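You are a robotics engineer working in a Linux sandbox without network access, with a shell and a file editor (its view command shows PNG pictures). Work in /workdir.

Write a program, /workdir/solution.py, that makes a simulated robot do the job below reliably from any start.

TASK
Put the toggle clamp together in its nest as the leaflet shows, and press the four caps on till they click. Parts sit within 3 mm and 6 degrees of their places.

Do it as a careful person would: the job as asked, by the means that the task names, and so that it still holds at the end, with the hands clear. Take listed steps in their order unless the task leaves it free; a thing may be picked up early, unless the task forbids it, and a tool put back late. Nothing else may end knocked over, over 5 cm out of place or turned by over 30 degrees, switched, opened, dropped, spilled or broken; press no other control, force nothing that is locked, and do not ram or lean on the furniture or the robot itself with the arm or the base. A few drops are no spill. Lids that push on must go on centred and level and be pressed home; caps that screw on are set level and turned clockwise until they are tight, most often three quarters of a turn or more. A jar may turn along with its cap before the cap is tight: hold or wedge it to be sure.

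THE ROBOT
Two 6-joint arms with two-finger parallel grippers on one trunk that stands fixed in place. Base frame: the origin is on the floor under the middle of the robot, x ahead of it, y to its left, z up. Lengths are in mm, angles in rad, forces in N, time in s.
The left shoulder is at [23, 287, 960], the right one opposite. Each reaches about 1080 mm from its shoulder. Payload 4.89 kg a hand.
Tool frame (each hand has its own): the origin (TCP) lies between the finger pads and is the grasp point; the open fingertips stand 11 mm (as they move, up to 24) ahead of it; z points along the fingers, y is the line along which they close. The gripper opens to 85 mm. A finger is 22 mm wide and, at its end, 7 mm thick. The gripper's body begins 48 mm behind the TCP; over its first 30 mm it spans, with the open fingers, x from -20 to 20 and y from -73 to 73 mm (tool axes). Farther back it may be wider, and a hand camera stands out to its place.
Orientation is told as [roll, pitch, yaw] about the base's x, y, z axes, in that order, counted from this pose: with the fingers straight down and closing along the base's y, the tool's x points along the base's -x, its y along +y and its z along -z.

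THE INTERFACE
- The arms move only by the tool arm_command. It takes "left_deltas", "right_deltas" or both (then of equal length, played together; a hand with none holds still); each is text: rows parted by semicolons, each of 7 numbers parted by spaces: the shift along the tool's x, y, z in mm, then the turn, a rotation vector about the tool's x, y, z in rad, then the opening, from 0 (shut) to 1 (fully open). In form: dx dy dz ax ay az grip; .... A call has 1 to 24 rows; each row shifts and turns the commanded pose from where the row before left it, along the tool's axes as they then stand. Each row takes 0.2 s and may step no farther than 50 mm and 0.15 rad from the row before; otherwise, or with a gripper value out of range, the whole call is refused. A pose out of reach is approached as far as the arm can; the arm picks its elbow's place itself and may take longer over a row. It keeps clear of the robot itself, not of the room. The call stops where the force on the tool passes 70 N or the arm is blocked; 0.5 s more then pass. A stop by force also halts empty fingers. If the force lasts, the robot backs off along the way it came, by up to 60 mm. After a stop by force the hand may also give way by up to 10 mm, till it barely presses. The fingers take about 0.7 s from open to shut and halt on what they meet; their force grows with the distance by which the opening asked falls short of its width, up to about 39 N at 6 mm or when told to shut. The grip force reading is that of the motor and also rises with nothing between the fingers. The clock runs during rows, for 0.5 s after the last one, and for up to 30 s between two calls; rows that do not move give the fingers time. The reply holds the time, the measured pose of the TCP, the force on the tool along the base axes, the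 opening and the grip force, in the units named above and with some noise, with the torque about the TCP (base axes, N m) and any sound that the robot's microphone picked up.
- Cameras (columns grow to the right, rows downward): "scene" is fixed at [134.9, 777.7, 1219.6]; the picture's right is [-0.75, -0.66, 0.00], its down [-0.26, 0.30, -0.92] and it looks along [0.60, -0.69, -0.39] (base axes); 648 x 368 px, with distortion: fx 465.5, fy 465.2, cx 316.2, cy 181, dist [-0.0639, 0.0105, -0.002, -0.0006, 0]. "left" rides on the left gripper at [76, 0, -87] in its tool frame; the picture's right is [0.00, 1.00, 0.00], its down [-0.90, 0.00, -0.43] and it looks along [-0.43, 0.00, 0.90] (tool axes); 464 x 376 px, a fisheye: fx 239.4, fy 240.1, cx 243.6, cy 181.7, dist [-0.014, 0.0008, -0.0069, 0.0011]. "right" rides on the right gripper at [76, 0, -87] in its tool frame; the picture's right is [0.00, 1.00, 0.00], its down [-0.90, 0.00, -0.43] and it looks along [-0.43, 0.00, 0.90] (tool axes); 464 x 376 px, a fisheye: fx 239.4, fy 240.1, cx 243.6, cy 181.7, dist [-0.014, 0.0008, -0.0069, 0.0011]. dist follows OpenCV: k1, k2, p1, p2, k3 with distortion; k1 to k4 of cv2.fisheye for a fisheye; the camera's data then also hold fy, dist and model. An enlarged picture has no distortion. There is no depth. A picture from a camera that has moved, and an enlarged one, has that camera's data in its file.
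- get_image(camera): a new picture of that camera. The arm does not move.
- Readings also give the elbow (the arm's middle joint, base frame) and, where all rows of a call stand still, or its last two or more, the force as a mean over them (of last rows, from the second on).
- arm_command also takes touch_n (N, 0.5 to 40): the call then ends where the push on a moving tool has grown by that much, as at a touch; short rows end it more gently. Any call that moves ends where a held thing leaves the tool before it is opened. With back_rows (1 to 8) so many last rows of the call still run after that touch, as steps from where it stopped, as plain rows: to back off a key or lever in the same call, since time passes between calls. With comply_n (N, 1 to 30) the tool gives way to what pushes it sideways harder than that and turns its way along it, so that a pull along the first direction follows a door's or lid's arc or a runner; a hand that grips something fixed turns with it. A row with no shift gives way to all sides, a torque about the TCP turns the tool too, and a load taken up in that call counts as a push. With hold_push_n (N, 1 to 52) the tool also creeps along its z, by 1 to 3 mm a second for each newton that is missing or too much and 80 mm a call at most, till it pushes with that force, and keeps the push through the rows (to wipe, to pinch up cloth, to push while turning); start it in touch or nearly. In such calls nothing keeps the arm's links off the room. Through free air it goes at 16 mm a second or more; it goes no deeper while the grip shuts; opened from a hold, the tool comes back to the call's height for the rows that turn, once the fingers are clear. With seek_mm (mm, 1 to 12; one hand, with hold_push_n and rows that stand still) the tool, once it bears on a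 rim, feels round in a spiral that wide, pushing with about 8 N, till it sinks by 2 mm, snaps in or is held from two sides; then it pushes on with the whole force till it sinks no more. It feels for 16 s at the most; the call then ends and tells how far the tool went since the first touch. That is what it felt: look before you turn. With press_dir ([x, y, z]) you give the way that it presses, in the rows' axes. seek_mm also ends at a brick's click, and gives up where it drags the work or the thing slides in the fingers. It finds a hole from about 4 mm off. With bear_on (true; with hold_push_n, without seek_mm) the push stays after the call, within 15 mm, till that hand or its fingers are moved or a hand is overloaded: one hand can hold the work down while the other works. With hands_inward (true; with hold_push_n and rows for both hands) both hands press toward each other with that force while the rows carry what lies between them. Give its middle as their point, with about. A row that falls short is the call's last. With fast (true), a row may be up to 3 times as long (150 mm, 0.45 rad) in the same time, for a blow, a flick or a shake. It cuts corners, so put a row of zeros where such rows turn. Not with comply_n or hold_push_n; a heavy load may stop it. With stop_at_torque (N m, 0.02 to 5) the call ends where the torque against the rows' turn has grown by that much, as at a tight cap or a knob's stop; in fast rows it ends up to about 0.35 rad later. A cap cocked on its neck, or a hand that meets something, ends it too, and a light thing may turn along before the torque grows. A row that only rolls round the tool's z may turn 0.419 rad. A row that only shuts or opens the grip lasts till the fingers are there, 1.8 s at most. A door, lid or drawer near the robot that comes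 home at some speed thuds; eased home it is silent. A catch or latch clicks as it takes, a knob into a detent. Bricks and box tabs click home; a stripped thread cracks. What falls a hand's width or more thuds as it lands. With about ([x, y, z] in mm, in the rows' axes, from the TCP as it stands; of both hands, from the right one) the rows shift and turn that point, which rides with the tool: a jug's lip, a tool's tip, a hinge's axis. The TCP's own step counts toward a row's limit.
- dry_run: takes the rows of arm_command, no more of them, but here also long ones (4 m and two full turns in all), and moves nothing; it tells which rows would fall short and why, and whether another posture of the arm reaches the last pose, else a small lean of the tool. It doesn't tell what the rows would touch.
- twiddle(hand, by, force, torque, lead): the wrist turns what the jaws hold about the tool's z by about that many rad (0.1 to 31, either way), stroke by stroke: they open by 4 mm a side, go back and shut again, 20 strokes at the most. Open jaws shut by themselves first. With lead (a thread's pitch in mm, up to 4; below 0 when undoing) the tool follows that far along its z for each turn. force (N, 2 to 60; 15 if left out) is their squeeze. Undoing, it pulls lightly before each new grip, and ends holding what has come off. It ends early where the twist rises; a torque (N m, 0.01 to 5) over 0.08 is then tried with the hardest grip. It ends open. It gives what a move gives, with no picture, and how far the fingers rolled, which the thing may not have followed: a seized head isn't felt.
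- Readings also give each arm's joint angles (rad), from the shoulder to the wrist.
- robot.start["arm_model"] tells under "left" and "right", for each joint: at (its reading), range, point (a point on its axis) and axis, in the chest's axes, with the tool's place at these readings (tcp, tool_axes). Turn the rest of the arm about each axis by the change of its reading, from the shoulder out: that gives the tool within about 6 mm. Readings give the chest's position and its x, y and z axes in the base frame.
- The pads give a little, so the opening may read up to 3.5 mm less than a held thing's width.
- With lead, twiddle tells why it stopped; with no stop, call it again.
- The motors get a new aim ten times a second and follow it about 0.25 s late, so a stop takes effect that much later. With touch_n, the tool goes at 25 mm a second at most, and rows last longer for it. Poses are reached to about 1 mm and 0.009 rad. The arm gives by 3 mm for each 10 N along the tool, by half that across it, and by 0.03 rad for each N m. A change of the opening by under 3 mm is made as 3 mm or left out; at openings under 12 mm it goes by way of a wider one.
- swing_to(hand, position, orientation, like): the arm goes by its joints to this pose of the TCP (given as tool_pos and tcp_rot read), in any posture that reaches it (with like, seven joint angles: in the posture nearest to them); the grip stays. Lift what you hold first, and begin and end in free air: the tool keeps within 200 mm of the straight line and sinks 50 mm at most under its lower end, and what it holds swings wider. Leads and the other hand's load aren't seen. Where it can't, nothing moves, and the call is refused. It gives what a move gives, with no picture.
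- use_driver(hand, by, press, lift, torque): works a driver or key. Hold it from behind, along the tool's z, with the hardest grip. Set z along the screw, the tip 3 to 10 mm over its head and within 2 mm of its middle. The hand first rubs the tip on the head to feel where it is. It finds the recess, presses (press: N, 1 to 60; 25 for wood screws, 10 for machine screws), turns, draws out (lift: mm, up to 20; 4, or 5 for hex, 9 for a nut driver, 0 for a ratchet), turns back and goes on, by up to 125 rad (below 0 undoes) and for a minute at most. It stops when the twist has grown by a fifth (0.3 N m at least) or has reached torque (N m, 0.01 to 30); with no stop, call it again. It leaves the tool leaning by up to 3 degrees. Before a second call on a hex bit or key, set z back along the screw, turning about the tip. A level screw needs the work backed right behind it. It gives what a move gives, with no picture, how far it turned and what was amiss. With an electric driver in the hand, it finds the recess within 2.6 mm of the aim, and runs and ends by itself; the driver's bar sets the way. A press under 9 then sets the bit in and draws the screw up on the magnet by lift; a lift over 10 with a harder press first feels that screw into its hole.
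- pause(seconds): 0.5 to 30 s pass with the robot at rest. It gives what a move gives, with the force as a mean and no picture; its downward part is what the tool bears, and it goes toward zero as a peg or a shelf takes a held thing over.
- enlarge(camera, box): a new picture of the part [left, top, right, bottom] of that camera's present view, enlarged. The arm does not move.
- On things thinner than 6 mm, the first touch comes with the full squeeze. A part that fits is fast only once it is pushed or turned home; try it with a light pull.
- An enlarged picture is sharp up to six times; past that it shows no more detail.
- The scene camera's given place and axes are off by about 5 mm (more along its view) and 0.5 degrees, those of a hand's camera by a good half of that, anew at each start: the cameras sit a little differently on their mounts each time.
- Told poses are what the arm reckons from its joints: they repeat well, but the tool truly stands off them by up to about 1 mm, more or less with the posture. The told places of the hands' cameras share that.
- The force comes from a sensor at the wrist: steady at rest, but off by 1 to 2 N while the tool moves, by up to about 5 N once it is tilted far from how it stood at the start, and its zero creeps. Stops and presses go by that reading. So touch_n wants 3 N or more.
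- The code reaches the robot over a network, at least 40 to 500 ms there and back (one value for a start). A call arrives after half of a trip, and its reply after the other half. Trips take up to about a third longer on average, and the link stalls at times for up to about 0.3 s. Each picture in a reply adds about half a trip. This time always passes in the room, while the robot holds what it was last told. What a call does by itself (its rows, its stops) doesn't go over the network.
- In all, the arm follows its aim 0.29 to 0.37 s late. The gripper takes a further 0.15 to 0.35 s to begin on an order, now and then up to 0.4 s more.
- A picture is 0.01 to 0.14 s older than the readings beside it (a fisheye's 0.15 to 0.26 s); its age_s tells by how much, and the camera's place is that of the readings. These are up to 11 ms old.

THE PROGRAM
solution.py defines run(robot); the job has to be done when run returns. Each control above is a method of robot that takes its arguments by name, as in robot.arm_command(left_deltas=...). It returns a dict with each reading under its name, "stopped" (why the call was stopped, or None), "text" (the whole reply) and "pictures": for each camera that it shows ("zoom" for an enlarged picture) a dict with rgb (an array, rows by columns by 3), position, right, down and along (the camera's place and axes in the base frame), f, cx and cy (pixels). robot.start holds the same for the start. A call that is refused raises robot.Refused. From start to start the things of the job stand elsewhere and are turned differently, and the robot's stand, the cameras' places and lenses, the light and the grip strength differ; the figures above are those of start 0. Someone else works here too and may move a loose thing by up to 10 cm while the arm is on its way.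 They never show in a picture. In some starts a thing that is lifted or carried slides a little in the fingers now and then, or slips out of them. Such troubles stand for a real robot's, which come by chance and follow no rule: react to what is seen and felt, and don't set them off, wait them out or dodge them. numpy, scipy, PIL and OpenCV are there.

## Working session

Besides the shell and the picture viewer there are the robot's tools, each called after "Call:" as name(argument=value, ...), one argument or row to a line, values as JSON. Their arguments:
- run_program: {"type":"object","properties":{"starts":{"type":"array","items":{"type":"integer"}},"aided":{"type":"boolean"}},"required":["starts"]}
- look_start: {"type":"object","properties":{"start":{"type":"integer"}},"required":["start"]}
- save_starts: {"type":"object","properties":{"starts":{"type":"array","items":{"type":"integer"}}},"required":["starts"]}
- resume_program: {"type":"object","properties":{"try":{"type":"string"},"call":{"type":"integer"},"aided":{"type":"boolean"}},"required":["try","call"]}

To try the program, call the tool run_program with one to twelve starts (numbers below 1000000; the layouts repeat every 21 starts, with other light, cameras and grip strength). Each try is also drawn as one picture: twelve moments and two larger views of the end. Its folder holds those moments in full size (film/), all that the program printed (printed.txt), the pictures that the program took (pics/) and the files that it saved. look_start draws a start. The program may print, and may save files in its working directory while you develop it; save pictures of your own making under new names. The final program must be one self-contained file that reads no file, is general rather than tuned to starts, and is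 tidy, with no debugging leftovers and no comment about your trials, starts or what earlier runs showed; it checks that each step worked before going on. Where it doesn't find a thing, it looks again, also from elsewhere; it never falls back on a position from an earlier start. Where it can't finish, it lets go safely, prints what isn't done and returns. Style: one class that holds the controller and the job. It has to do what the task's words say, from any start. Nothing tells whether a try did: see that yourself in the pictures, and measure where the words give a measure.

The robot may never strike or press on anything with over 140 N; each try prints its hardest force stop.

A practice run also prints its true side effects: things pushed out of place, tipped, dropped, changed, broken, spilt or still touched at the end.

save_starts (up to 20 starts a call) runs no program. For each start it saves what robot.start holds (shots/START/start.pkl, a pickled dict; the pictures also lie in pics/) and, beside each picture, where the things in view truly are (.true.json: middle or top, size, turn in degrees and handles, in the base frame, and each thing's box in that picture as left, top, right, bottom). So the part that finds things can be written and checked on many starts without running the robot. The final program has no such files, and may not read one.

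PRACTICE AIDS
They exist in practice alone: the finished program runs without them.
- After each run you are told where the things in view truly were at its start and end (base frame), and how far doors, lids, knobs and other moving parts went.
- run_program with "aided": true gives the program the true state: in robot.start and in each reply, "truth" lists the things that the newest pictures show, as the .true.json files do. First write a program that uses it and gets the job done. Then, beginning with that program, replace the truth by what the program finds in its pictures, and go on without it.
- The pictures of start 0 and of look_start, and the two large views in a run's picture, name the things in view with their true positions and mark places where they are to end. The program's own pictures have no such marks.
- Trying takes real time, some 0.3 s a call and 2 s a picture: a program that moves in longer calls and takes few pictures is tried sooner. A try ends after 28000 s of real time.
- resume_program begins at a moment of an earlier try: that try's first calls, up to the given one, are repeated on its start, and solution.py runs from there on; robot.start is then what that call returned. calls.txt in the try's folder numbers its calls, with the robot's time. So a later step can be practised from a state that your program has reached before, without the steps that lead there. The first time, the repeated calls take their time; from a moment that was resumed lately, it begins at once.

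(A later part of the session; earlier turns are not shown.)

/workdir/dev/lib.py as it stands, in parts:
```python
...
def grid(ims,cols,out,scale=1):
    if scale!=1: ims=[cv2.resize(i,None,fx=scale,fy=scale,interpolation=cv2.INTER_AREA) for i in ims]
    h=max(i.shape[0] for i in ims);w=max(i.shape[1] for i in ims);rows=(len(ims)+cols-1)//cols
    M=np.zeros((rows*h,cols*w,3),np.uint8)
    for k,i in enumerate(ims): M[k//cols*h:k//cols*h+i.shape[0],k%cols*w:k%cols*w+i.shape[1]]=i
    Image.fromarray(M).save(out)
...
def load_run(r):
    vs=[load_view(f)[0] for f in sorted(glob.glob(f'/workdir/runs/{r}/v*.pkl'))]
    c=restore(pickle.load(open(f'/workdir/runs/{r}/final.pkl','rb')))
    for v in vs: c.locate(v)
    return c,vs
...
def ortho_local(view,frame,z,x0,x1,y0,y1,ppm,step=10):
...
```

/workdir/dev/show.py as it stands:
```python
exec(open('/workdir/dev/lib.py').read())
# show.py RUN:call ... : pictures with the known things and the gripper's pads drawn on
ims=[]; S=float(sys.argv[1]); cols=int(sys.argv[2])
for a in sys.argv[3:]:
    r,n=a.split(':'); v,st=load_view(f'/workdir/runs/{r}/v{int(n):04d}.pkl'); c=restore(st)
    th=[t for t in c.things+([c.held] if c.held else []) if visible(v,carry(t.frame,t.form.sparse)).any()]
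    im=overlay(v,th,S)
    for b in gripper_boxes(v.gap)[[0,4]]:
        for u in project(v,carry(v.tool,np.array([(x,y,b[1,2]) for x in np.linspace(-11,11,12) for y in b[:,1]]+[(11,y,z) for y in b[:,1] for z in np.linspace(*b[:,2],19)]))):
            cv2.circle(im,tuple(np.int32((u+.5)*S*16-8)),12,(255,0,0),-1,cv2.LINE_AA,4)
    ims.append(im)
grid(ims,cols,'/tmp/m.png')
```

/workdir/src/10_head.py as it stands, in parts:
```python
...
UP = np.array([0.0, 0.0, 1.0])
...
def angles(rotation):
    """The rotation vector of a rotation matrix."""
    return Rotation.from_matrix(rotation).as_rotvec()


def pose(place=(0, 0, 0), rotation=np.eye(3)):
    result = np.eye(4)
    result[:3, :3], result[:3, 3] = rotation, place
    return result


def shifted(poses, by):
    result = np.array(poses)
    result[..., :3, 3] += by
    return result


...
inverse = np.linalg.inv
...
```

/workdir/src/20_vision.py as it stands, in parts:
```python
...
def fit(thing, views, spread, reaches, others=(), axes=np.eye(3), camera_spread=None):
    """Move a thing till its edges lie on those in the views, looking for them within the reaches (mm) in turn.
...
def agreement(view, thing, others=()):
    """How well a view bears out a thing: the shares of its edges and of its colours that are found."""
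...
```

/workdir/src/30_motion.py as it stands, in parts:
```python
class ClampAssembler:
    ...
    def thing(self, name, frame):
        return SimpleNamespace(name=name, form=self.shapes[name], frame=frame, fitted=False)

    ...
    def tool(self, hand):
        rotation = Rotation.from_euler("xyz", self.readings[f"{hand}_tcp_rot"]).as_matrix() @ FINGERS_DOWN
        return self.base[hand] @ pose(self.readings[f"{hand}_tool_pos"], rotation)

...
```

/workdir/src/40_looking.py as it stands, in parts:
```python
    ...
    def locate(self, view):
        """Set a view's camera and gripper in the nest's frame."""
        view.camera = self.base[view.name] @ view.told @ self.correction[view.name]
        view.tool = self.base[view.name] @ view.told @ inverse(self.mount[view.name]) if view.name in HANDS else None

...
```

```bash
cd /workdir && sed -n 32,48p src/60_planning.py; W=230 dev/lg 009_start1 | tail -90
```

```text
                room = np.minimum(*(self.arm_clearance(hand, joints)[0] for joints in (low, high)))
                costs[good] += np.where(room < 4, np.inf, ramp(room, 25, 4))
        return costs

    def above(self, tools, width):
        """The poses straight above these at which the gripper may travel."""
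        corners = np.vstack([box_skin(corners, 200) for corners in gripper_boxes(width)])
        lowest = (tools[..., 2, :3] @ corners.T).min(-1) + tools[..., 2, 3]
        return shifted(tools, np.maximum(CRUISE + 12 - lowest, 30)[..., None] * UP)

    def best_move(self, part, goals, goal_costs, maps, final):
        """The best way for one hand to take a part and set it down at one of the goals, if there is one.

        A small part may be let go a little above its goal where the fingers need the room.
        """
        falls = np.array([0, 3, 6] if part.name in ("bush", "cap") else [0])
        moves, frames = [], (twins(part.name, part.frame), np.vstack([shifted(goals, fall * UP) for fall in falls]))
140 down None [0.16 0.5 -0.63] [-0.4, -0.4, 0.6]
144 seated pin [0.67 -0.43 -0.3] [1.02 -0.06 0.] agree 0.98 0.56
144 STEP pin [50. 66. 14.]
146 MOVE pin right final cost 0.5 fall 0 from [189.79 -159.5 10.64] tilts [0, 0]
149 pinpoint pin [0.03 0.23 0.71] [-0.02 -0. 0.] agree 0.93 0.50 at [189.56 -159.52 -7.16]
156 closed 8.0 [-0.2, -0.3, -0.1] off [0.36 -0.04 0.36]
157 lifted 8.0 [-0.4, 0.5, -1.1]
160 in hand [-0.24 0.24 0.17] [0.61 -1.5 0.] agree 1.00 0.32 nest [-0.18 0.33 -0.77]
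164 hover [-0.02 -0.06 7.47] [-0.2, -0.2, 0.1]
165 down None [0.07 0.34 -0.53] [1.2, 1.1, -0.4]
169 seated pin [0.4 0.06 -0.17] [1.17 -0.13 0.] agree 1.00 0.52
169 STEP lower cheek [0. 0. 20.]
174 MOVE lower cheek left final cost 1.7 fall 0 from [-373.65 122.28 8.06] tilts [15, 20]
177 pinpoint lower cheek [-0.08 0.26 0.23] [0.17 -0.21 -0.08] agree 0.60 0.85 at [-380.5 161.17 9.29]
183 closed 33.9 [0.4, -0.4, 0.2] off [0.02 0. -0.17]
184 lifted 33.9 [0.9, -0.2, -2.6]
187 in hand [-1.4 0.3 0.33] [-0.02 0.02 0.12] agree 0.97 0.78 nest [-0.17 0.38 -0.32]
191 hover [-0.04 0.44 33.33] [0.7, -0.1, -2.5]
192 down None [-0.24 0.54 -0.07] [0.8, -0.4, -1.4]
196 seated lower cheek [0.44 1.44 -1.21] [-0.38 0.44 0.37] agree 0.90 0.79
196 STEP link [-1. 33. 20.]
199 MOVE link right final cost 1.6 fall 0 from [335.73 95.39 11.22] tilts [2, 0]
202 pinpoint link [0.18 -0.09 1.09] [0.94 0.64 0.2] agree 0.99 0.88 at [334.38 77.83 10.78]
206 closed 19.2 [-0.6, -0.1, 0.6] off [-0.21 -0.11 -0.36]
207 lifted 18.9 [-0.6, -0.1, -1.1]
209 REPLY {'touch_n': 4.0} | stopped in row 5 (right hand): the held thing left the tool; the commanded pose is now the measured one
211 MOVE link right final cost 1.9 fall 0 from [387.49 91.28 10.72] tilts [9, 10]
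214 pinpoint link [-0.1 0.08 1.9] [-0.57 -0.95 0.23] agree 1.00 0.84 at [389.11 108.62 10.35]
221 closed 18.9 [-0.6, 0.5, -0.3] off [0.34 0.07 0.19]
222 lifted 18.9 [-0.4, 0.2, -0.3]
225 in hand [-0.59 -0. 0.27] [0.22 -0.51 0.43] agree 0.99 0.79 nest [0.49 0.29 -0.68]
229 hover [0.27 -0.06 32.93] [-0.2, 0.1, -0.8]
230 down None [-0.54 0.54 0.23] [-1.1, -0.2, 3.7]
234 seated link [-0.38 0.53 -0.62] [-0.37 -0.39 0.04] agree 0.98 0.81
234 STEP bush [0. 0. 24.]
237 MOVE bush left final cost 1.1 fall 0 from [14.89 -149.78 -2.02] tilts [0, 0]
240 pinpoint bush [-0.07 0.19 0.61] [0. -0.01 -0.] agree 0.93 0.89 at [14.77 -149.62 3.37]
250 closed 13.4 [0.5, -0.2, -0.9] off [-0.15 -0.28 0.26]
251 lifted 13.4 [0.7, -0.9, -0.7]
254 in hand [-0.63 0.42 -0.35] [0.45 -0.69 -0.03] agree 0.98 0.91 nest [-0.15 -0.1 -0.14]
258 hover [-0.1 -0.53 16.92] [2.3, -1.5, -0.5]
259 down None [0. 0.77 0.02] [0.6, -0.2, 1.9]
263 seated bush [-0.26 0.05 -0.05] [1.05 -0.08 0.] agree 0.97 0.81
263 STEP bush [50. 66. 24.]
266 MOVE bush right final cost 1.1 fall 0 from [73.63 -187.72 -1.99] tilts [0, 0]
269 pinpoint bush [0.04 -0.41 -0.19] [0.01 -0. -0.] agree 0.96 0.89 at [74. -187.55 4.21]
276 closed 14.1 [0.0, 0.3, -0.2] off [0.21 -0.33 -0.76]
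277 lifted 14.1 [0.0, -0.3, -0.8]
280 in hand [-0.77 0.02 0.12] [0.16 -1.58 0.] agree 0.99 0.86 nest [0.07 0.76 -0.68]
284 hover [-0.64 0.29 16.87] [-0.4, -0.4, -0.5]
285 down None [-0.14 -0.6 0.47] [0.0, -0.4, 2.8]
289 seated bush [-0.31 -0.15 0.07] [0.98 -0.15 -0.] agree 1.00 0.68
289 STEP handle [0. 0. 24.]
291 MOVE handle right final cost 0.9 fall 0 from [309.44 -96.73 0.16] tilts [5, 5]
294 pinpoint handle [0.02 -0.23 0.11] [-0.22 -0.21 -0.05] agree 0.88 0.65 at [371.05 -113.34 -5.11]
297 closed 22.1 [-0.3, 0.1, -0.2] off [-0.46 0.09 -0.09]
298 lifted 22.1 [-0.3, 0.5, -1.9]
301 in hand [0.46 0.61 -0.15] [0.93 0.14 0.64] agree 0.92 0.64 nest [0.31 -0.11 -0.79]
305 hover [-0.13 -0.13 29.35] [0.2, 0.0, -1.8]
306 REPLY {'touch_n': 6} | stopped in row 20 (right hand): TOUCH; the commanded pose now lies on the row's line, as far along as the tool got
306 down stopped in row 20 (right hand): TOUCH; the commanded pose now lies on the row's line, as far along as the tool got [-0.33 -0.63 8.55] [0.6, -0.1, -1.7]
307 REPLY {'hold_push_n': 10, 'seek_mm': 3} | the right tool went since the first touch: [0.3, 1.3, -5.3] / stopped in row 4 (right hand): it sank and bears again, or is held from two sides; the commanded pose is now the measured 
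307 sought [-1.63 -0.44 2.85] [-0.5, -0.4, 1.5]
311 seated handle [-0.57 0.76 0.36] [-0.01 0.14 -0.12] agree 0.29 0.71
311 STEP arm [0. 68. 24.]
313 MOVE arm right final cost 0.7 fall 0 from [-98.03 -108.41 -2.09] tilts [0, 0]
316 pinpoint arm [0.03 0.1 -0.14] [0.19 -0.36 0.2] agree 0.98 0.84 at [-31.6 -105.55 -8.16]
323 closed 22.4 [-0.6, 0.2, 0.5] off [-0.06 0.19 -0.13]
324 lifted 22.4 [-0.4, -0.2, -2.9]
328 in hand [-0.7 0.25 0.17] [0.35 0.36 0.18] agree 0.97 0.72 nest [0.49 0.09 -0.25]
332 hover [-0.01 -0.81 29.82] [0.0, -0.1, -3.7]
333 down None [-0.01 -0.61 0.32] [1.1, 0.7, -1.1]
337 seated arm [-0.2 -0.16 -0.03] [-0.42 0.64 -0.08] agree 0.99 0.78
337 STEP link [-1. 33. 36.]
408 Traceback (most recent call last):
 File "solution.py", line 1535, in run
 c.assemble()
 ~~~~~~~~~~^^
 File "solution.py", line 1474, in assemble
 self.bring(lambda: self.nearest(name), name, seat)
 ~~~~~~~~~~^^^^^^^^^^^^^^^^^^^^^^^^^^^^^^^^^^^^^^^^
 File "solution.py", line 1519, in _logged_bring
 return _bring(self, wanted, name, seat)
 File "solution.py", line 1434, in bring
 self.look_for(name)
 ~~~~~~~~~~~~~^^^^^^
 File "solution.py", line 1189, in look_for
 raise RuntimeError(f"no {name} is to be seen")
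RuntimeError: no link is to be seen
```

View /workdir/start0/pics/000_scene.png

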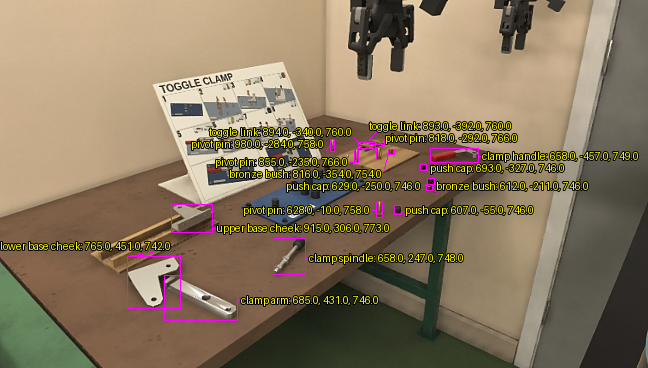

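```bash
cd /workdir && W=230 dev/lg 009_start18 160 260 | head -60; echo ------; W=230 dev/lg 009_start5 | grep -A9 "STEP link"; cat /tmp/t.py; ls runs/010_start5 runs/010_start2
```

```text
163 closed 34.1 [0.0, 0.7, -1.6] off [0. 0.08 0.29]
164 lifted 34.1 [0.4, 0.1, -4.6]
167 in hand [0.3 0.15 0.66] [0.69 -0.54 -0.57] agree 0.62 0.61 nest [-0.09 0.46 -0.14]
171 hover [-0.3 -0.6 31.95] [-0.1, 0.1, -2.2]
172 down None [0.6 0.3 0.55] [-0.6, 0.8, -2.2]
176 seated lower cheek [0.93 0.66 -0.92] [-0.74 0.4 -0.23] agree 0.86 0.79
176 STEP link [-1. 33. 20.]
179 MOVE link right final cost 1.4 fall 0 from [386.68 124.48 11.84] tilts [5, 5]
182 pinpoint link [0.04 -0.08 0.82] [-0.23 0.18 -0.12] agree 0.99 0.90 at [389.03 141.9 10.51]
186 closed 0.0 [-1.6, 0.8, 3.7] off [0.03 -0.44 -1.67]
190 MOVE link right final cost 1.2 fall 0 from [384.36 125.59 12.74] tilts [5, 5]
193 pinpoint link [0.02 -0.01 -0.24] [-0.07 -0.1 0.05] agree 1.00 0.89 at [386.65 142.94 10.41]
197 closed 0.0 [-1.0, 1.6, 2.8] off [-0.06 0.39 -1.58]
203 Traceback (most recent call last):
 File "solution.py", line 1535, in run
 c.assemble()
 ~~~~~~~~~~^^
 File "solution.py", line 1474, in assemble
 self.bring(lambda: self.nearest(name), name, seat)
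 ~~~~~~~~~~^^^^^^^^^^^^^^^^^^^^^^^^^^^^^^^^^^^^^^^^
 File "solution.py", line 1519, in _logged_bring
 return _bring(self, wanted, name, seat)
 File "solution.py", line 1453, in bring
 raise RuntimeError(f"the {name} could not be moved")
RuntimeError: the link could not be moved

------
182 STEP link [-1. 33. 20.]
184 MOVE link right final cost 1.3 fall 0 from [369.52 87.41 12.39] tilts [0, 0]
187 pinpoint link [0.01 -0.03 0.11] [0.52 0. 0.06] agree 1.00 0.89 at [367.51 104.82 10.54]
196 REPLY {} | stopped in row 1 (right hand): the held thing left the tool; the commanded pose is now the measured one
196 closed 0.0 [-0.5, -0.2, 1.2] off [-0.81 0.11 -1.5]
200 MOVE link right final cost 1.9 fall 0 from [378.72 89.15 10.67] tilts [5, 5]
203 pinpoint link [0.25 -0.18 1.57] [0.07 0.17 0.09] agree 0.99 0.88 at [376.53 106.69 10.19]
210 closed 18.7 [-0.6, -0.6, 0.5] off [0.08 0.12 -0.12]
211 lifted 18.7 [0.0, -0.6, -0.8]
214 in hand [0.12 0.13 0.68] [0. -0.5 -0.04] agree 0.97 0.78 nest [0.46 0.25 -0.85]
--
318 STEP link [-1. 33. 36.]
320 MOVE link right final cost 1.5 fall 0 from [421.56 93.53 11.98] tilts [2, 0]
323 pinpoint link [-0.07 0.03 0.51] [0.5 -0.09 -0.07] agree 0.99 0.92 at [423.53 76.15 10.73]
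326 closed 18.7 [-0.2, -0.6, 0.2] off [-0.14 0.1 0.29]
327 lifted 18.7 [0.0, -0.3, -0.6]
330 in hand [0.05 -0.5 0.46] [-0.48 -0.26 -0.52] agree 1.00 0.84 nest [-0. -0.36 -0.27]
334 hover [-0.31 0.5 17.18] [-0.1, -0.3, -0.2]
335 down None [-0.23 0.71 0.68] [-0.4, -0.5, 2.6]
339 seated link [0.09 0.61 -0.06] [-0.62 0.01 -0.03] agree 1.00 0.89
339 STEP upper cheek [0. 0. 36.]
exec(open('/workdir/dev/lib.py').read())
ims=[]
for f in ('010_start5/v0029','010_start2/v0029','010_start2/v0077'):
    v,st=load_view(f'/workdir/runs/{f}.pkl')
    # the inner face of the +y pad, in tool x (right) and z (up)
    for y,F in ((v.gap/2,0),):
        fr=v.tool@pose((0,y,0),turn(x=np.pi/2))
        im=ortho_local(v,fr,0,-16,16,-18,30,10,step=5)
        ims.append(np.uint8(255*(im/255.)**.55))
    fr=v.tool@pose((11,0,0),np.array([[0,0,1],[1,0,0],[0,1,0.]]))
    im=ortho_local(v,fr,0,-2,30,-18,30,10,step=5); ims.append(np.uint8(255*(im/255.)**.55))
    print(v.gap,fingertip(v.gap))
grid(ims,6,'/tmp/m.png')
runs/010_start2:
calls.txt
film
film.png
final.pkl
log.txt
pics
printed.txt
solution.py
v0003.pkl
v0005.pkl
v0007.pkl
v0009.pkl
v0011.pkl
v0013.pkl
v0028.pkl
v0050.pkl
v0052.pkl
v0054.pkl
v0056.pkl
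v0059.pkl
v0061.pkl
v0076.pkl

runs/010_start5:
calls.txt
film
film.png
final.pkl
log.txt
pics
printed.txt
solution.py
v0003.pkl
v0005.pkl
v0007.pkl
v0009.pkl
v0011.pkl
v0013.pkl
v0028.pkl
```

```bash
cd /workdir && export OMP_NUM_THREADS=1 OPENBLAS_NUM_THREADS=1; sed -i 's/v0029/v0028/g; s/v0077/v0076/' /tmp/t.py && python /tmp/t.py
```

```text
24.9 24.21178291773436
25.2 24.194008494289513
25.2 24.194008494289513
```

View /tmp/m.png

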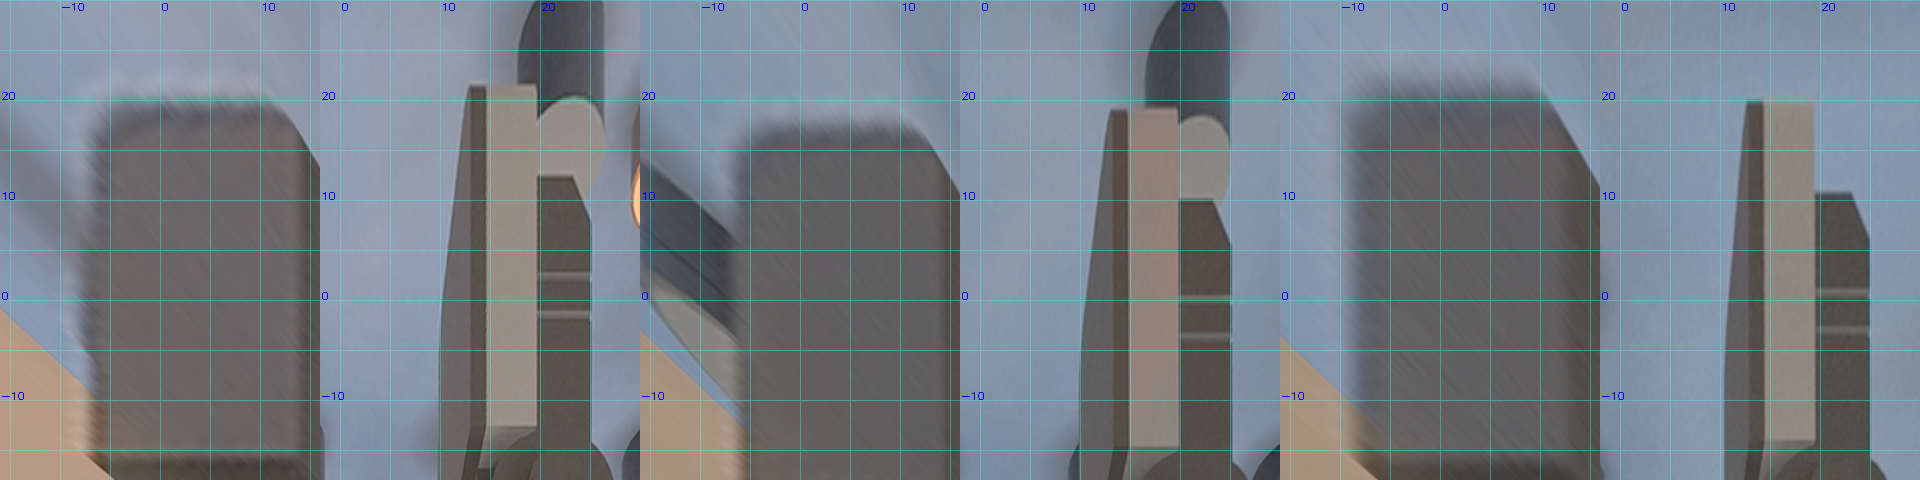

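```bash
cd /workdir && export OMP_NUM_THREADS=1 OPENBLAS_NUM_THREADS=1; for s in 5 2 18; do W=700 dev/lg 010_start$s | grep -v REPLY | sed 's/np.float64//g'; done | head -60; python dev/show.py 1.3 3 009_start1:301 009_start1:311 009_start1:337
```

```text
13 right nest [606.49 -506.85 747.19] corr [0.04 -0.09 0.84] [-3.7 -0.62 0.49]
24 settle [0.8 0.3 -0.7 -7. 3. 5.2] ('pause', array([0.7, 0.2, -0.7, -5. , 3. , 5.1])) [-1. -0.2 0.4 2. 2. -3.9] [0.5 0. 0.2 2. -0. -3.9] [0.7 0.2 -0.7 -2. -7. 5.1] ('pause', array([0.5, 0.2, -0.9, -2. , -7. , 5.1])) [-0.1 0.4 0.3 -7. 4. -3.8] [-0.4 -0.6 0.2 2. -0. -3.9] [-0.3 0.3 0.2 2. 0. 5.1]
26 touch right 25 0 24.9 True ((0.3), 0.6) ((0.3), 5.3)
39 settle [-0.2 0.1 0.6 -2. 3. 1.3] ('pause', array([-0.2, 0.3, 0.6, -2. , 3. , 1.3])) [-0.2 0.3 0.6 -2. 3. 1.3] [-0.7 -0.4 -0.6 2. -8. 3.4] [0.6 -0.1 -0.4 -2. 4. -7.7] ('pause', array([0.4, -0.1, 0.5, -2. , 4. , -7.7])) [0.9 -0.1 -0.6 -2. 3. 0.3] [-0.2 0.5 0.7 5. -2. 1.3] [-0.7 -0.7 -0.6 -2. 3. 1.3]
41 touch right 14 0 14.1 True ((0.42), 0.1) ((0.42), 4.8)
46 touch right 25 -8 24.9 True ((0.3), 1.7) ((0.3), 5.7)
13 right nest [787.95 20.48 748.47] corr [-0.28 1.77 -1.26] [0.43 -0.42 0.09]
24 settle [-0.5 0.3 -0.7 -2. -4. 2.3] ('pause', array([-0.5, 0.3, -0.7, -2. , -4. , 2.3])) [0.3 -0.2 -0.1 2. 5. -6.7] [0.2 -0.2 -0. -2. -4. 2.3] [-0.5 0.1 0.2 2. 5. 2.3] ('pause', array([-0.5, 0.1, 0.2, 2. , 5. , 2.3])) [0.3 -0.1 0.1 -2. -3. -6.7] [0.4 -0.2 0.2 -2. -0. 3.3] [-0.6 -0.1 0.2 -2. -0. 5.3]
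26 touch right 25 0 25.2 True ((-1.08), 0.5) ((-1.08), 4.3)
39 settle [0.2 0.3 0.3 -0. -2. -0.5] ('pause', array([0.1, 0.2, 0.3, -0. , -2. , -0.5])) [0.1 0.2 0.3 -0. -2. -0.5] [-0. -0.6 -0.4 -0. -2. -0.5] [0.1 -0.6 -0.2 -0. -2. -0.5] ('pause', array([0.1, -0.6, -0.2, -0. , -2. , -0.5])) [-0.6 0.5 0.7 -3. 11. -0.5] [0.4 0.1 -0.3 -0. -2. -0.5] [0. 0.1 0.1 -0. -2. -0.5]
41 touch right 14 0 14.5 True ((-0.86), 1.2) ((-0.86), 4.6)
46 touch right 25 -8 25.2 True ((-0.88), 0.3) ((-0.88), 4.1)
61 left nest [788.25 20.66 747.63] corr [3.49 2.79 0.62] [-0.1 -5.27 0.59]
72 settle [0.2 -0.4 -0.5 -3. -0. -1.6] ('pause', array([0.2, -0.4, -0.7, -3. , -0. , -1.6])) [0.6 0.5 0. 5. -4. 7.4] [0.1 -0.5 0.4 0. 7. -1.6] [-0.8 -0.3 -0.6 -4. -0. -1.6] ('pause', array([-0.8, -0.3, -0.6, -4. , -0. , -1.6])) [0.5 0.4 0.4 5. -4. -1.6] [-0.5 -0.1 0.3 -2. -0. 7.4] [0.4 -0.3 -0.4 -2. -0. -1.6]
74 touch left 25 0 25.2 True ((-0.14), 0.9) ((-0.14), 3.7)
87 settle [-0.3 -0.1 -0.7 2. 2. 3.6] ('pause', array([-0.3, -0.1, -0.8, 2. , 2. , 3.6])) [-0.2 -0.1 -0.8 -3. -5. -5.4] [-0.2 -0.2 0.9 2. 2. 3.6] [-0.3 -0.1 -0.3 2. 2. 3.6] ('pause', array([-0.3, -0.1, -0.2, 2. , 2. , 3.6])) [0.8 0.4 -0.2 -3. -7. -5.4] [0.1 -0.1 -0.1 2. 2. 2.6] [0.1 -0.1 -0.1 2. 2. 1.6]
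89 touch left 14 0 14.5 True ((-0.12), 1.6) ((-0.12), 4.5)
94 touch left 25 -8 25.2 True ((0.06), 1.2) ((-0.04), 4.4)
13 right nest [789.09 19.7 747.6] corr [-0.38 2.63 -2.74] [-9.63 -3.13 -7.32]
24 settle [-0.6 0.3 0.2 2. 3. 4.] ('pause', array([-0.7, 0.3, 0.1, 2. , 2. , 4.])) [0.4 -0.3 -0.2 2. 2. 4.] [-0.8 0.5 0.1 -5. -9. -5.] [0.8 -0.3 0.4 2. 4. -5.] ('pause', array([0.8, -0.4, 0.3, 2. , 2. , -5.])) [-0.8 0.3 0.1 2. 2. 4.] [0.7 -0.5 0.2 2. 2. 4.] [-0.5 0.3 0.1 -7. 0. -4.]
26 touch right 25 0 25.2 True ((0.1), 1.9) ((-0.0), 5.3)
39 settle [-0.1 0.4 0.4 -2. 2. -3.8] ('pause', array([-0.3, 0.5, 0.2, -2. , -2. , 0.2])) [-0.3 0.4 0.2 -2. -2. 0.2] [0.6 -0.6 0.1 -2. -2. 0.2] [-0.2 0.2 0.2 7. 0. -1.8] ('pause', array([-0.4, 0.4, 0.3, 7. , 0. , 0.2])) [0.8 -0.4 -0.8 -1. -2. 0.2] [-0.1 0.4 -0. -4. 9. -1.8] [-0.3 -0.7 0.1 -2. -2. 0.2]
41 touch right 14 0 14.4 True ((0.11), 0.4) ((0.11), 4.1)
46 touch right 25 -8 25.2 True ((0.2), 0.2) ((0.1), 3.9)
61 left nest [788.11 20.1 748.24] corr [-1.81 1.08 -2.11] [0.39 -0.97 4.67]
72 settle [1.1 -0.7 -0.8 2. 2. 1.2] ('pause', array([1.1, -0.6, -0.8, 3. , 2. , 1.2])) [-0.3 -0.1 0.5 -5. -0. 1.2] [-0.2 -0.1 -0.9 3. 2. 1.2] [-0.4 0. 0.7 -5. -2. 0.2] ('pause', array([-0.3, -0.2, 0.6, -5. , -2. , 0.2])) [0.8 0.1 0.7 4. 0. 1.2] [-0.3 0.8 -0.5 4. 1. 1.2] [-0.1 -0.2 -0.5 -5. -1. 0.2]
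74 touch left 25 0 25.2 True ((-0.75), 0.3) ((-0.85), 3.3)
87 settle [-0.5 0.5 1.5 -2. 4. 2.4] ('pause', array([-0.5, 0.5, 1.2, -4. , 4. , 2.4])) [-0.3 -0.5 -0.1 -2. -6. 1.4] [0.5 0.7 -0.1 7. -3. 2.4] [-0.3 -0.5 -0.5 -4. 4. -6.6] ('pause', array([-0.2, -0.5, -0.5, -4. , 4. , -6.6])) [-0.2 -0.5 -0.5 -4. 3. 1.4] [-0.3 0.6 0.9 7. -3. 2.4] [0.8 -0.3 -0.3 -4. 4. 2.4]
89 touch left 14 0 14.0 True ((-0.83), 0.8) ((-0.83), 3.9)
94 touch left 25 -8 25.2 True ((-0.75), 1.3) ((-0.75), 4.6)
```

View /tmp/m.png

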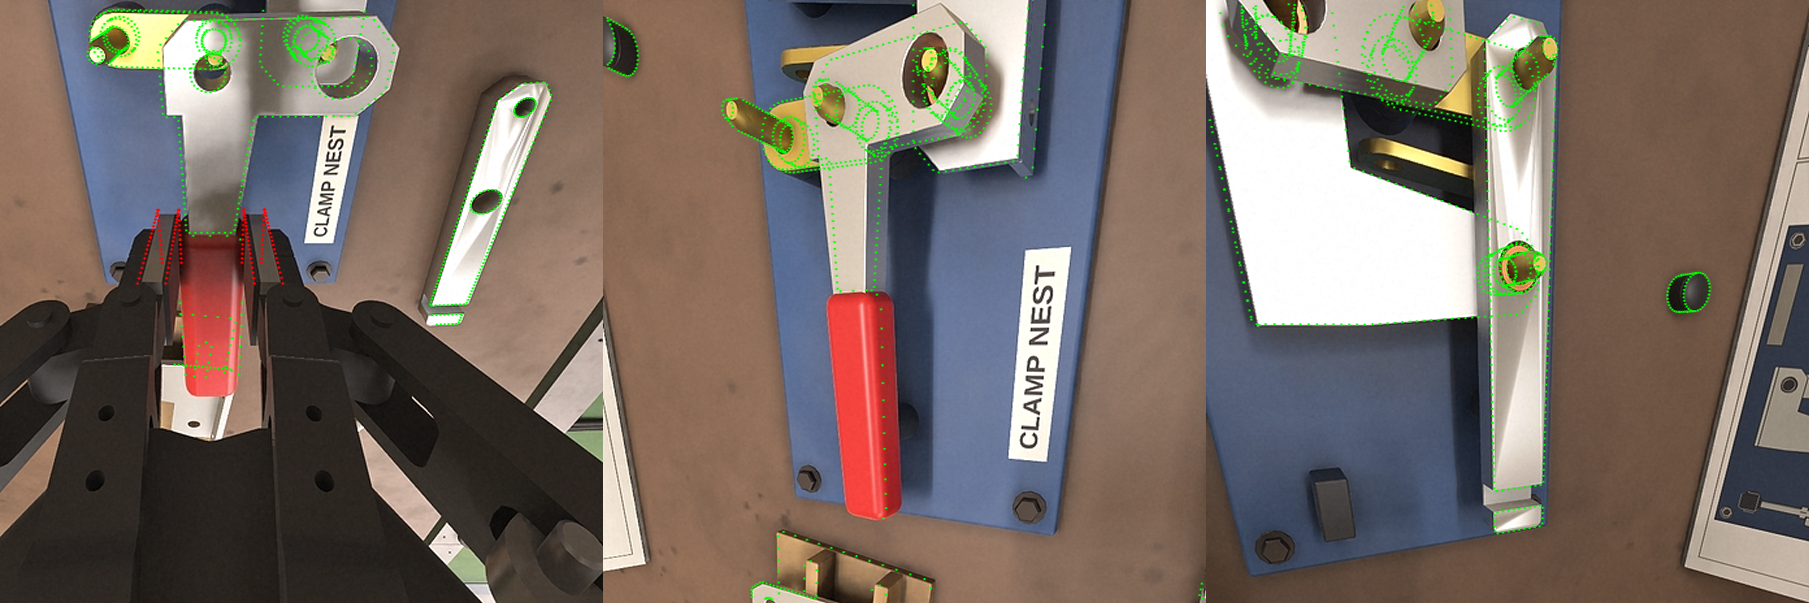

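```bash
cd /workdir && export OMP_NUM_THREADS=1 OPENBLAS_NUM_THREADS=1; cat > /tmp/t.py <<'E'
exec(open('/workdir/dev/lib.py').read())
ims=[]
for run,hand,ids,pad,tz in (('010_start5','right',(3,5,7,9,11,13),28,747.5),('010_start2','right',(3,5,7,9,11,13),28,747.5),('010_start2','left',(50,52,54,56,59,61),76,747.5),('010_start18','right',None,None,747.5),('010_start18','left',None,None,747.5)):
    c,vs=load_run(run)
    vs=[v for v in vs if v.name==hand]; views=vs[:6]; pv=vs[6]
    z0=inverse(c.base[hand])[2,3]
    c.base[hand]=shifted(c.base[hand],(z0-tz)*UP)
    for v in vs: c.locate(v)
    nest=c.thing('nest',np.eye(4)); cam=views[0].camera
    fit(nest, views, (3, 3, 1e-3, 1e-4, 1e-4, 0.02), (1.2, 1, 0.7, 0.5, 0.5), camera_spread=(2, 2, 3, 0.005, 0.005, 0.005))
    d=inverse(cam)@views[0].camera
    c.correction[hand]=c.correction[hand]@d; c.locate(pv)
    print(run,hand,'%.2f'%z0,nest.frame[:3,3],d[:3,3],1000*angles(d[:3,:3]),np.array([agreement(v,nest)[0] for v in views]))
    fr=pv.tool@pose((11,0,0),np.array([[0,0,1],[1,0,0],[0,1,0.]]))
    im=ortho_local(pv,fr,0,-22,22,-18,30,8,step=5); ims.append(np.uint8(255*(im/255.)**.55))
grid(ims,6,'/tmp/m.png')
E
python /tmp/t.py
```

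```text
010_start5 right 747.19 [-0.01  0.03  0.  ] [-0.06  0.22 -0.35] [ 0.32  0.31 -0.  ] [0.96 0.92 1.   0.96 0.98 0.97]
010_start2 right 748.47 [-0.14 -0.    0.  ] [ 0.18 -0.72  0.8 ] [-1.2  -1.4   1.14] [0.94 0.96 0.97 0.97 0.94 0.68]
010_start2 left 747.63 [ 0.01 -0.    0.  ] [-0.04 -0.11  0.08] [-0.21  0.3  -0.19] [0.91 1.   0.97 0.91 0.96 0.91]
010_start18 right 747.60 [-0.02  0.01 -0.  ] [ 0.02 -0.12  0.06] [-0.34 -0.19  0.15] [0.93 0.99 0.99 0.94 0.98 0.98]
010_start18 left 748.24 [ 0.19 -0.2  -0.  ] [-1.2  -0.66  0.5 ] [-0.96  6.28 -1.24] [0.89 0.99 0.99 0.93 0.98 0.91]
```

View /tmp/m.png

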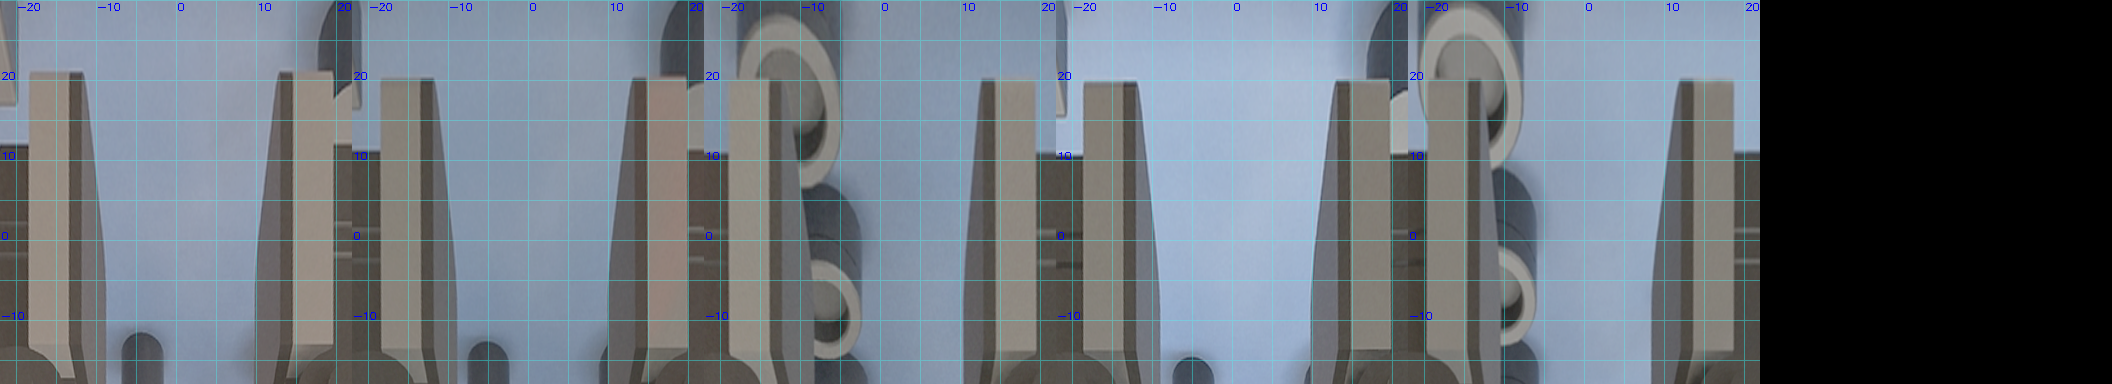

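```bash
cd /workdir && W=330 dev/lg 009_start5 339 520 | grep -v pinpoint | tail -48; grep -n "hold_push" runs/009_start5/calls.txt | cut -c1-60 | head -3
```

```text
380 lifted 15.6 [-0.2, -0.5, 0.1]
383 in hand [-0.1 -0.21 1.16] [-0.2 -0.58 -0.] agree 0.97 0.95 nest [0.37 -0.03 0.]
387 hover [1.02 -0.36 13.] [0.3, -0.3, 0.0]
388 REPLY {'touch_n': 6} | stopped in row 12 (right hand): TOUCH; the commanded pose now lies on the row's line, as far along as the tool got
388 down stopped in row 12 (right hand): TOUCH; the commanded pose now lies on the row's line, as far along as the tool got [-0.19 -0.15 1.8] [-0.5, -1.3, 1.2]
389 REPLY {'hold_push_n': 32} | heard: snap
389 pressed [-0.47 1.12 -3.9] [-3.8, -3.4, 30.6]
394 seated cap [-0.14 0.04 0.12] [-0.07 0.09 -0.] agree 0.96 0.83
394 STEP cap [-1. 33. 40.]
396 MOVE cap right final cost 1.1 fall 0 from [82.16 -105.08 -1.28] tilts [0, 0]
403 closed 16.1 [0.3, -0.3, 0.0] off [-0.09 -0.13 -0.25]
404 lifted 16.1 [0.3, -0.6, -0.6]
407 in hand [-0.13 -0.12 0.73] [0.05 -0.28 0.] agree 0.92 0.94 nest [0. 0. 0.]
411 hover [0.64 -0.2 13.38] [0.0, -0.5, 0.1]
412 REPLY {'touch_n': 6} | stopped in row 12 (right hand): TOUCH; the commanded pose now lies on the row's line, as far along as the tool got
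412 down stopped in row 12 (right hand): TOUCH; the commanded pose now lies on the row's line, as far along as the tool got [-0.64 0.65 1.58] [-0.3, -0.5, 1.5]
413 REPLY {'hold_push_n': 32} | heard: snap
413 pressed [-0.85 1.71 -3.72] [-5.1, -0.8, 30.4]
418 seated cap [-0.51 0.53 0.25] [-0.13 0.01 -0.] agree 0.97 0.72
418 STEP cap [0. 68. 40.]
420 MOVE cap right final cost 1.3 fall 0 from [-10.46 158.76 -1.43] tilts [0, 0]
433 closed 15.6 [-0.8, -0.3, 0.1] off [-0.05 -0.63 -0.99]
434 lifted 15.6 [-0.1, 0.0, -0.2]
437 in hand [-0.58 -0.09 0.43] [-0.02 -0.41 0.01] agree 0.90 0.97 nest [0. 0.04 0.02]
441 hover [-0.73 0.51 12.43] [-0.4, -0.5, 0.1]
442 down None [0.47 0.44 1.63] [0.1, -0.3, 4.6]
443 REPLY {'hold_push_n': 32} | heard: snap
443 pressed [-0.09 2.42 -4.17] [-3.4, 0.6, 31.7]
448 seated cap [0.13 0.7 0.31] [0.11 0.11 0.] agree 0.98 0.83
448 STEP cap [50. 66. 40.]
450 MOVE cap right final cost 1.1 fall 0 from [194.33 30.8 -1.46] tilts [0, 0]
461 closed 16.1 [-0.2, -0.8, 0.1] off [-0.51 -0.01 -0.12]
462 lifted 16.1 [0.5, -0.6, -0.3]
465 in hand [-0.44 -0.09 0.67] [0.08 -0.34 0.01] agree 0.86 0.96 nest [0.38 0.46 0.85]
469 hover [0.21 0.23 13.16] [-0.1, -0.6, 0.2]
470 REPLY {'touch_n': 6} | stopped in row 12 (right hand): TOUCH; the commanded pose now lies on the row's line, as far along as the tool got
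470 down stopped in row 12 (right hand): TOUCH; the commanded pose now lies on the row's line, as far along as the tool got [-0.29 0.3 1.96] [0.0, -0.5, 1.3]
471 REPLY {'hold_push_n': 32} | heard: snap
471 pressed [-0.64 1.64 -3.54] [-2.4, -0.9, 30.4]
476 seated cap [-0.43 0.76 0.17] [0.04 0.18 -0.] agree 0.96 0.90
476 STEP spindle [130.4 66. 30.]
478 MOVE spindle right final cost 0.7 fall 0 from [-341.67 -12.92 -0.12] tilts [5, 0]
491 closed 7.9 [-0.6, -0.4, -0.3] off [-0.17 0.07 0.01]
492 lifted 7.9 [0.1, -0.4, -1.0]
495 in hand [0.75 -0.33 -0.03] [-0.03 -2.55 -0.14] agree 0.93 0.80 nest [-0.23 -0.25 -0.2]
499 hover [0.32 0.01 12.13] [-0.2, -0.5, -0.3]
500 down None [0.17 1.14 0.03] [-0.7, 0.2, 3.5]
504 seated spindle [0.02 0.61 0.12] [0.16 -0. -0.26] agree 0.84 0.83
```

```bash
cd /workdir && export OMP_NUM_THREADS=1 OPENBLAS_NUM_THREADS=1; W=200 dev/lg 009_start5 339 372 | cut -c1-150; ls runs/009_start18 | grep -E "v01[5-7]"; ls runs/009_start5 | grep -E "v03[4-7]"
```

```text
339 seated link [0.09 0.61 -0.06] [-0.62 0.01 -0.03] agree 1.00 0.89
339 STEP upper cheek [0. 0. 36.]
343 MOVE upper cheek right final cost 0.8 fall 0 from [-245.17 103.34 25.28] tilts [0, 0]
346 pinpoint upper cheek [0.01 0.76 0.54] [-0.62 -0.23 0.] agree 0.96 0.86 at [-271.2 74.72 16.5]
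353 closed 4.0 [0.2, -0.8, -0.3] off [-0.58 0.04 -0.21]
354 lifted 4.0 [-0.2, -0.7, -2.0]
357 in hand [-0.16 0.06 1.34] [-0.18 -0.31 0.11] agree 0.96 0.92 nest [-0.19 0.76 -0.47]
361 hover [-0.06 0.86 16.79] [0.1, -0.3, -1.5]
362 down None [-0.13 -0.34 -0.41] [2.6, -3.9, 0.2]
366 seated upper cheek [0.37 0.2 0.63] [0.88 0.37 -1.] agree 0.53 0.89
366 STEP cap [0. 0. 40.]
368 MOVE cap right final cost 1.1 fall 0 from [18.38 -119.08 -1.49] tilts [0, 0]
371 pinpoint cap [0.1 -0.31 0.84] [-0. -0.01 0.] agree 0.98 0.92 at [18.6 -118.84 -7.13]
v0151.pkl
v0153.pkl
v0156.pkl
v0167.pkl
v0176.pkl
v0179.pkl
v0341.pkl
v0343.pkl
v0346.pkl
v0357.pkl
v0366.pkl
v0368.pkl
v0371.pkl
```

```bash
cd /workdir && export OMP_NUM_THREADS=1 OPENBLAS_NUM_THREADS=1; python dev/show.py 1.15 3 009_start5:366 009_start18:153 009_start18:156 009_start18:167 009_start18:176 009_start5:357
```

```text
(no output)
```

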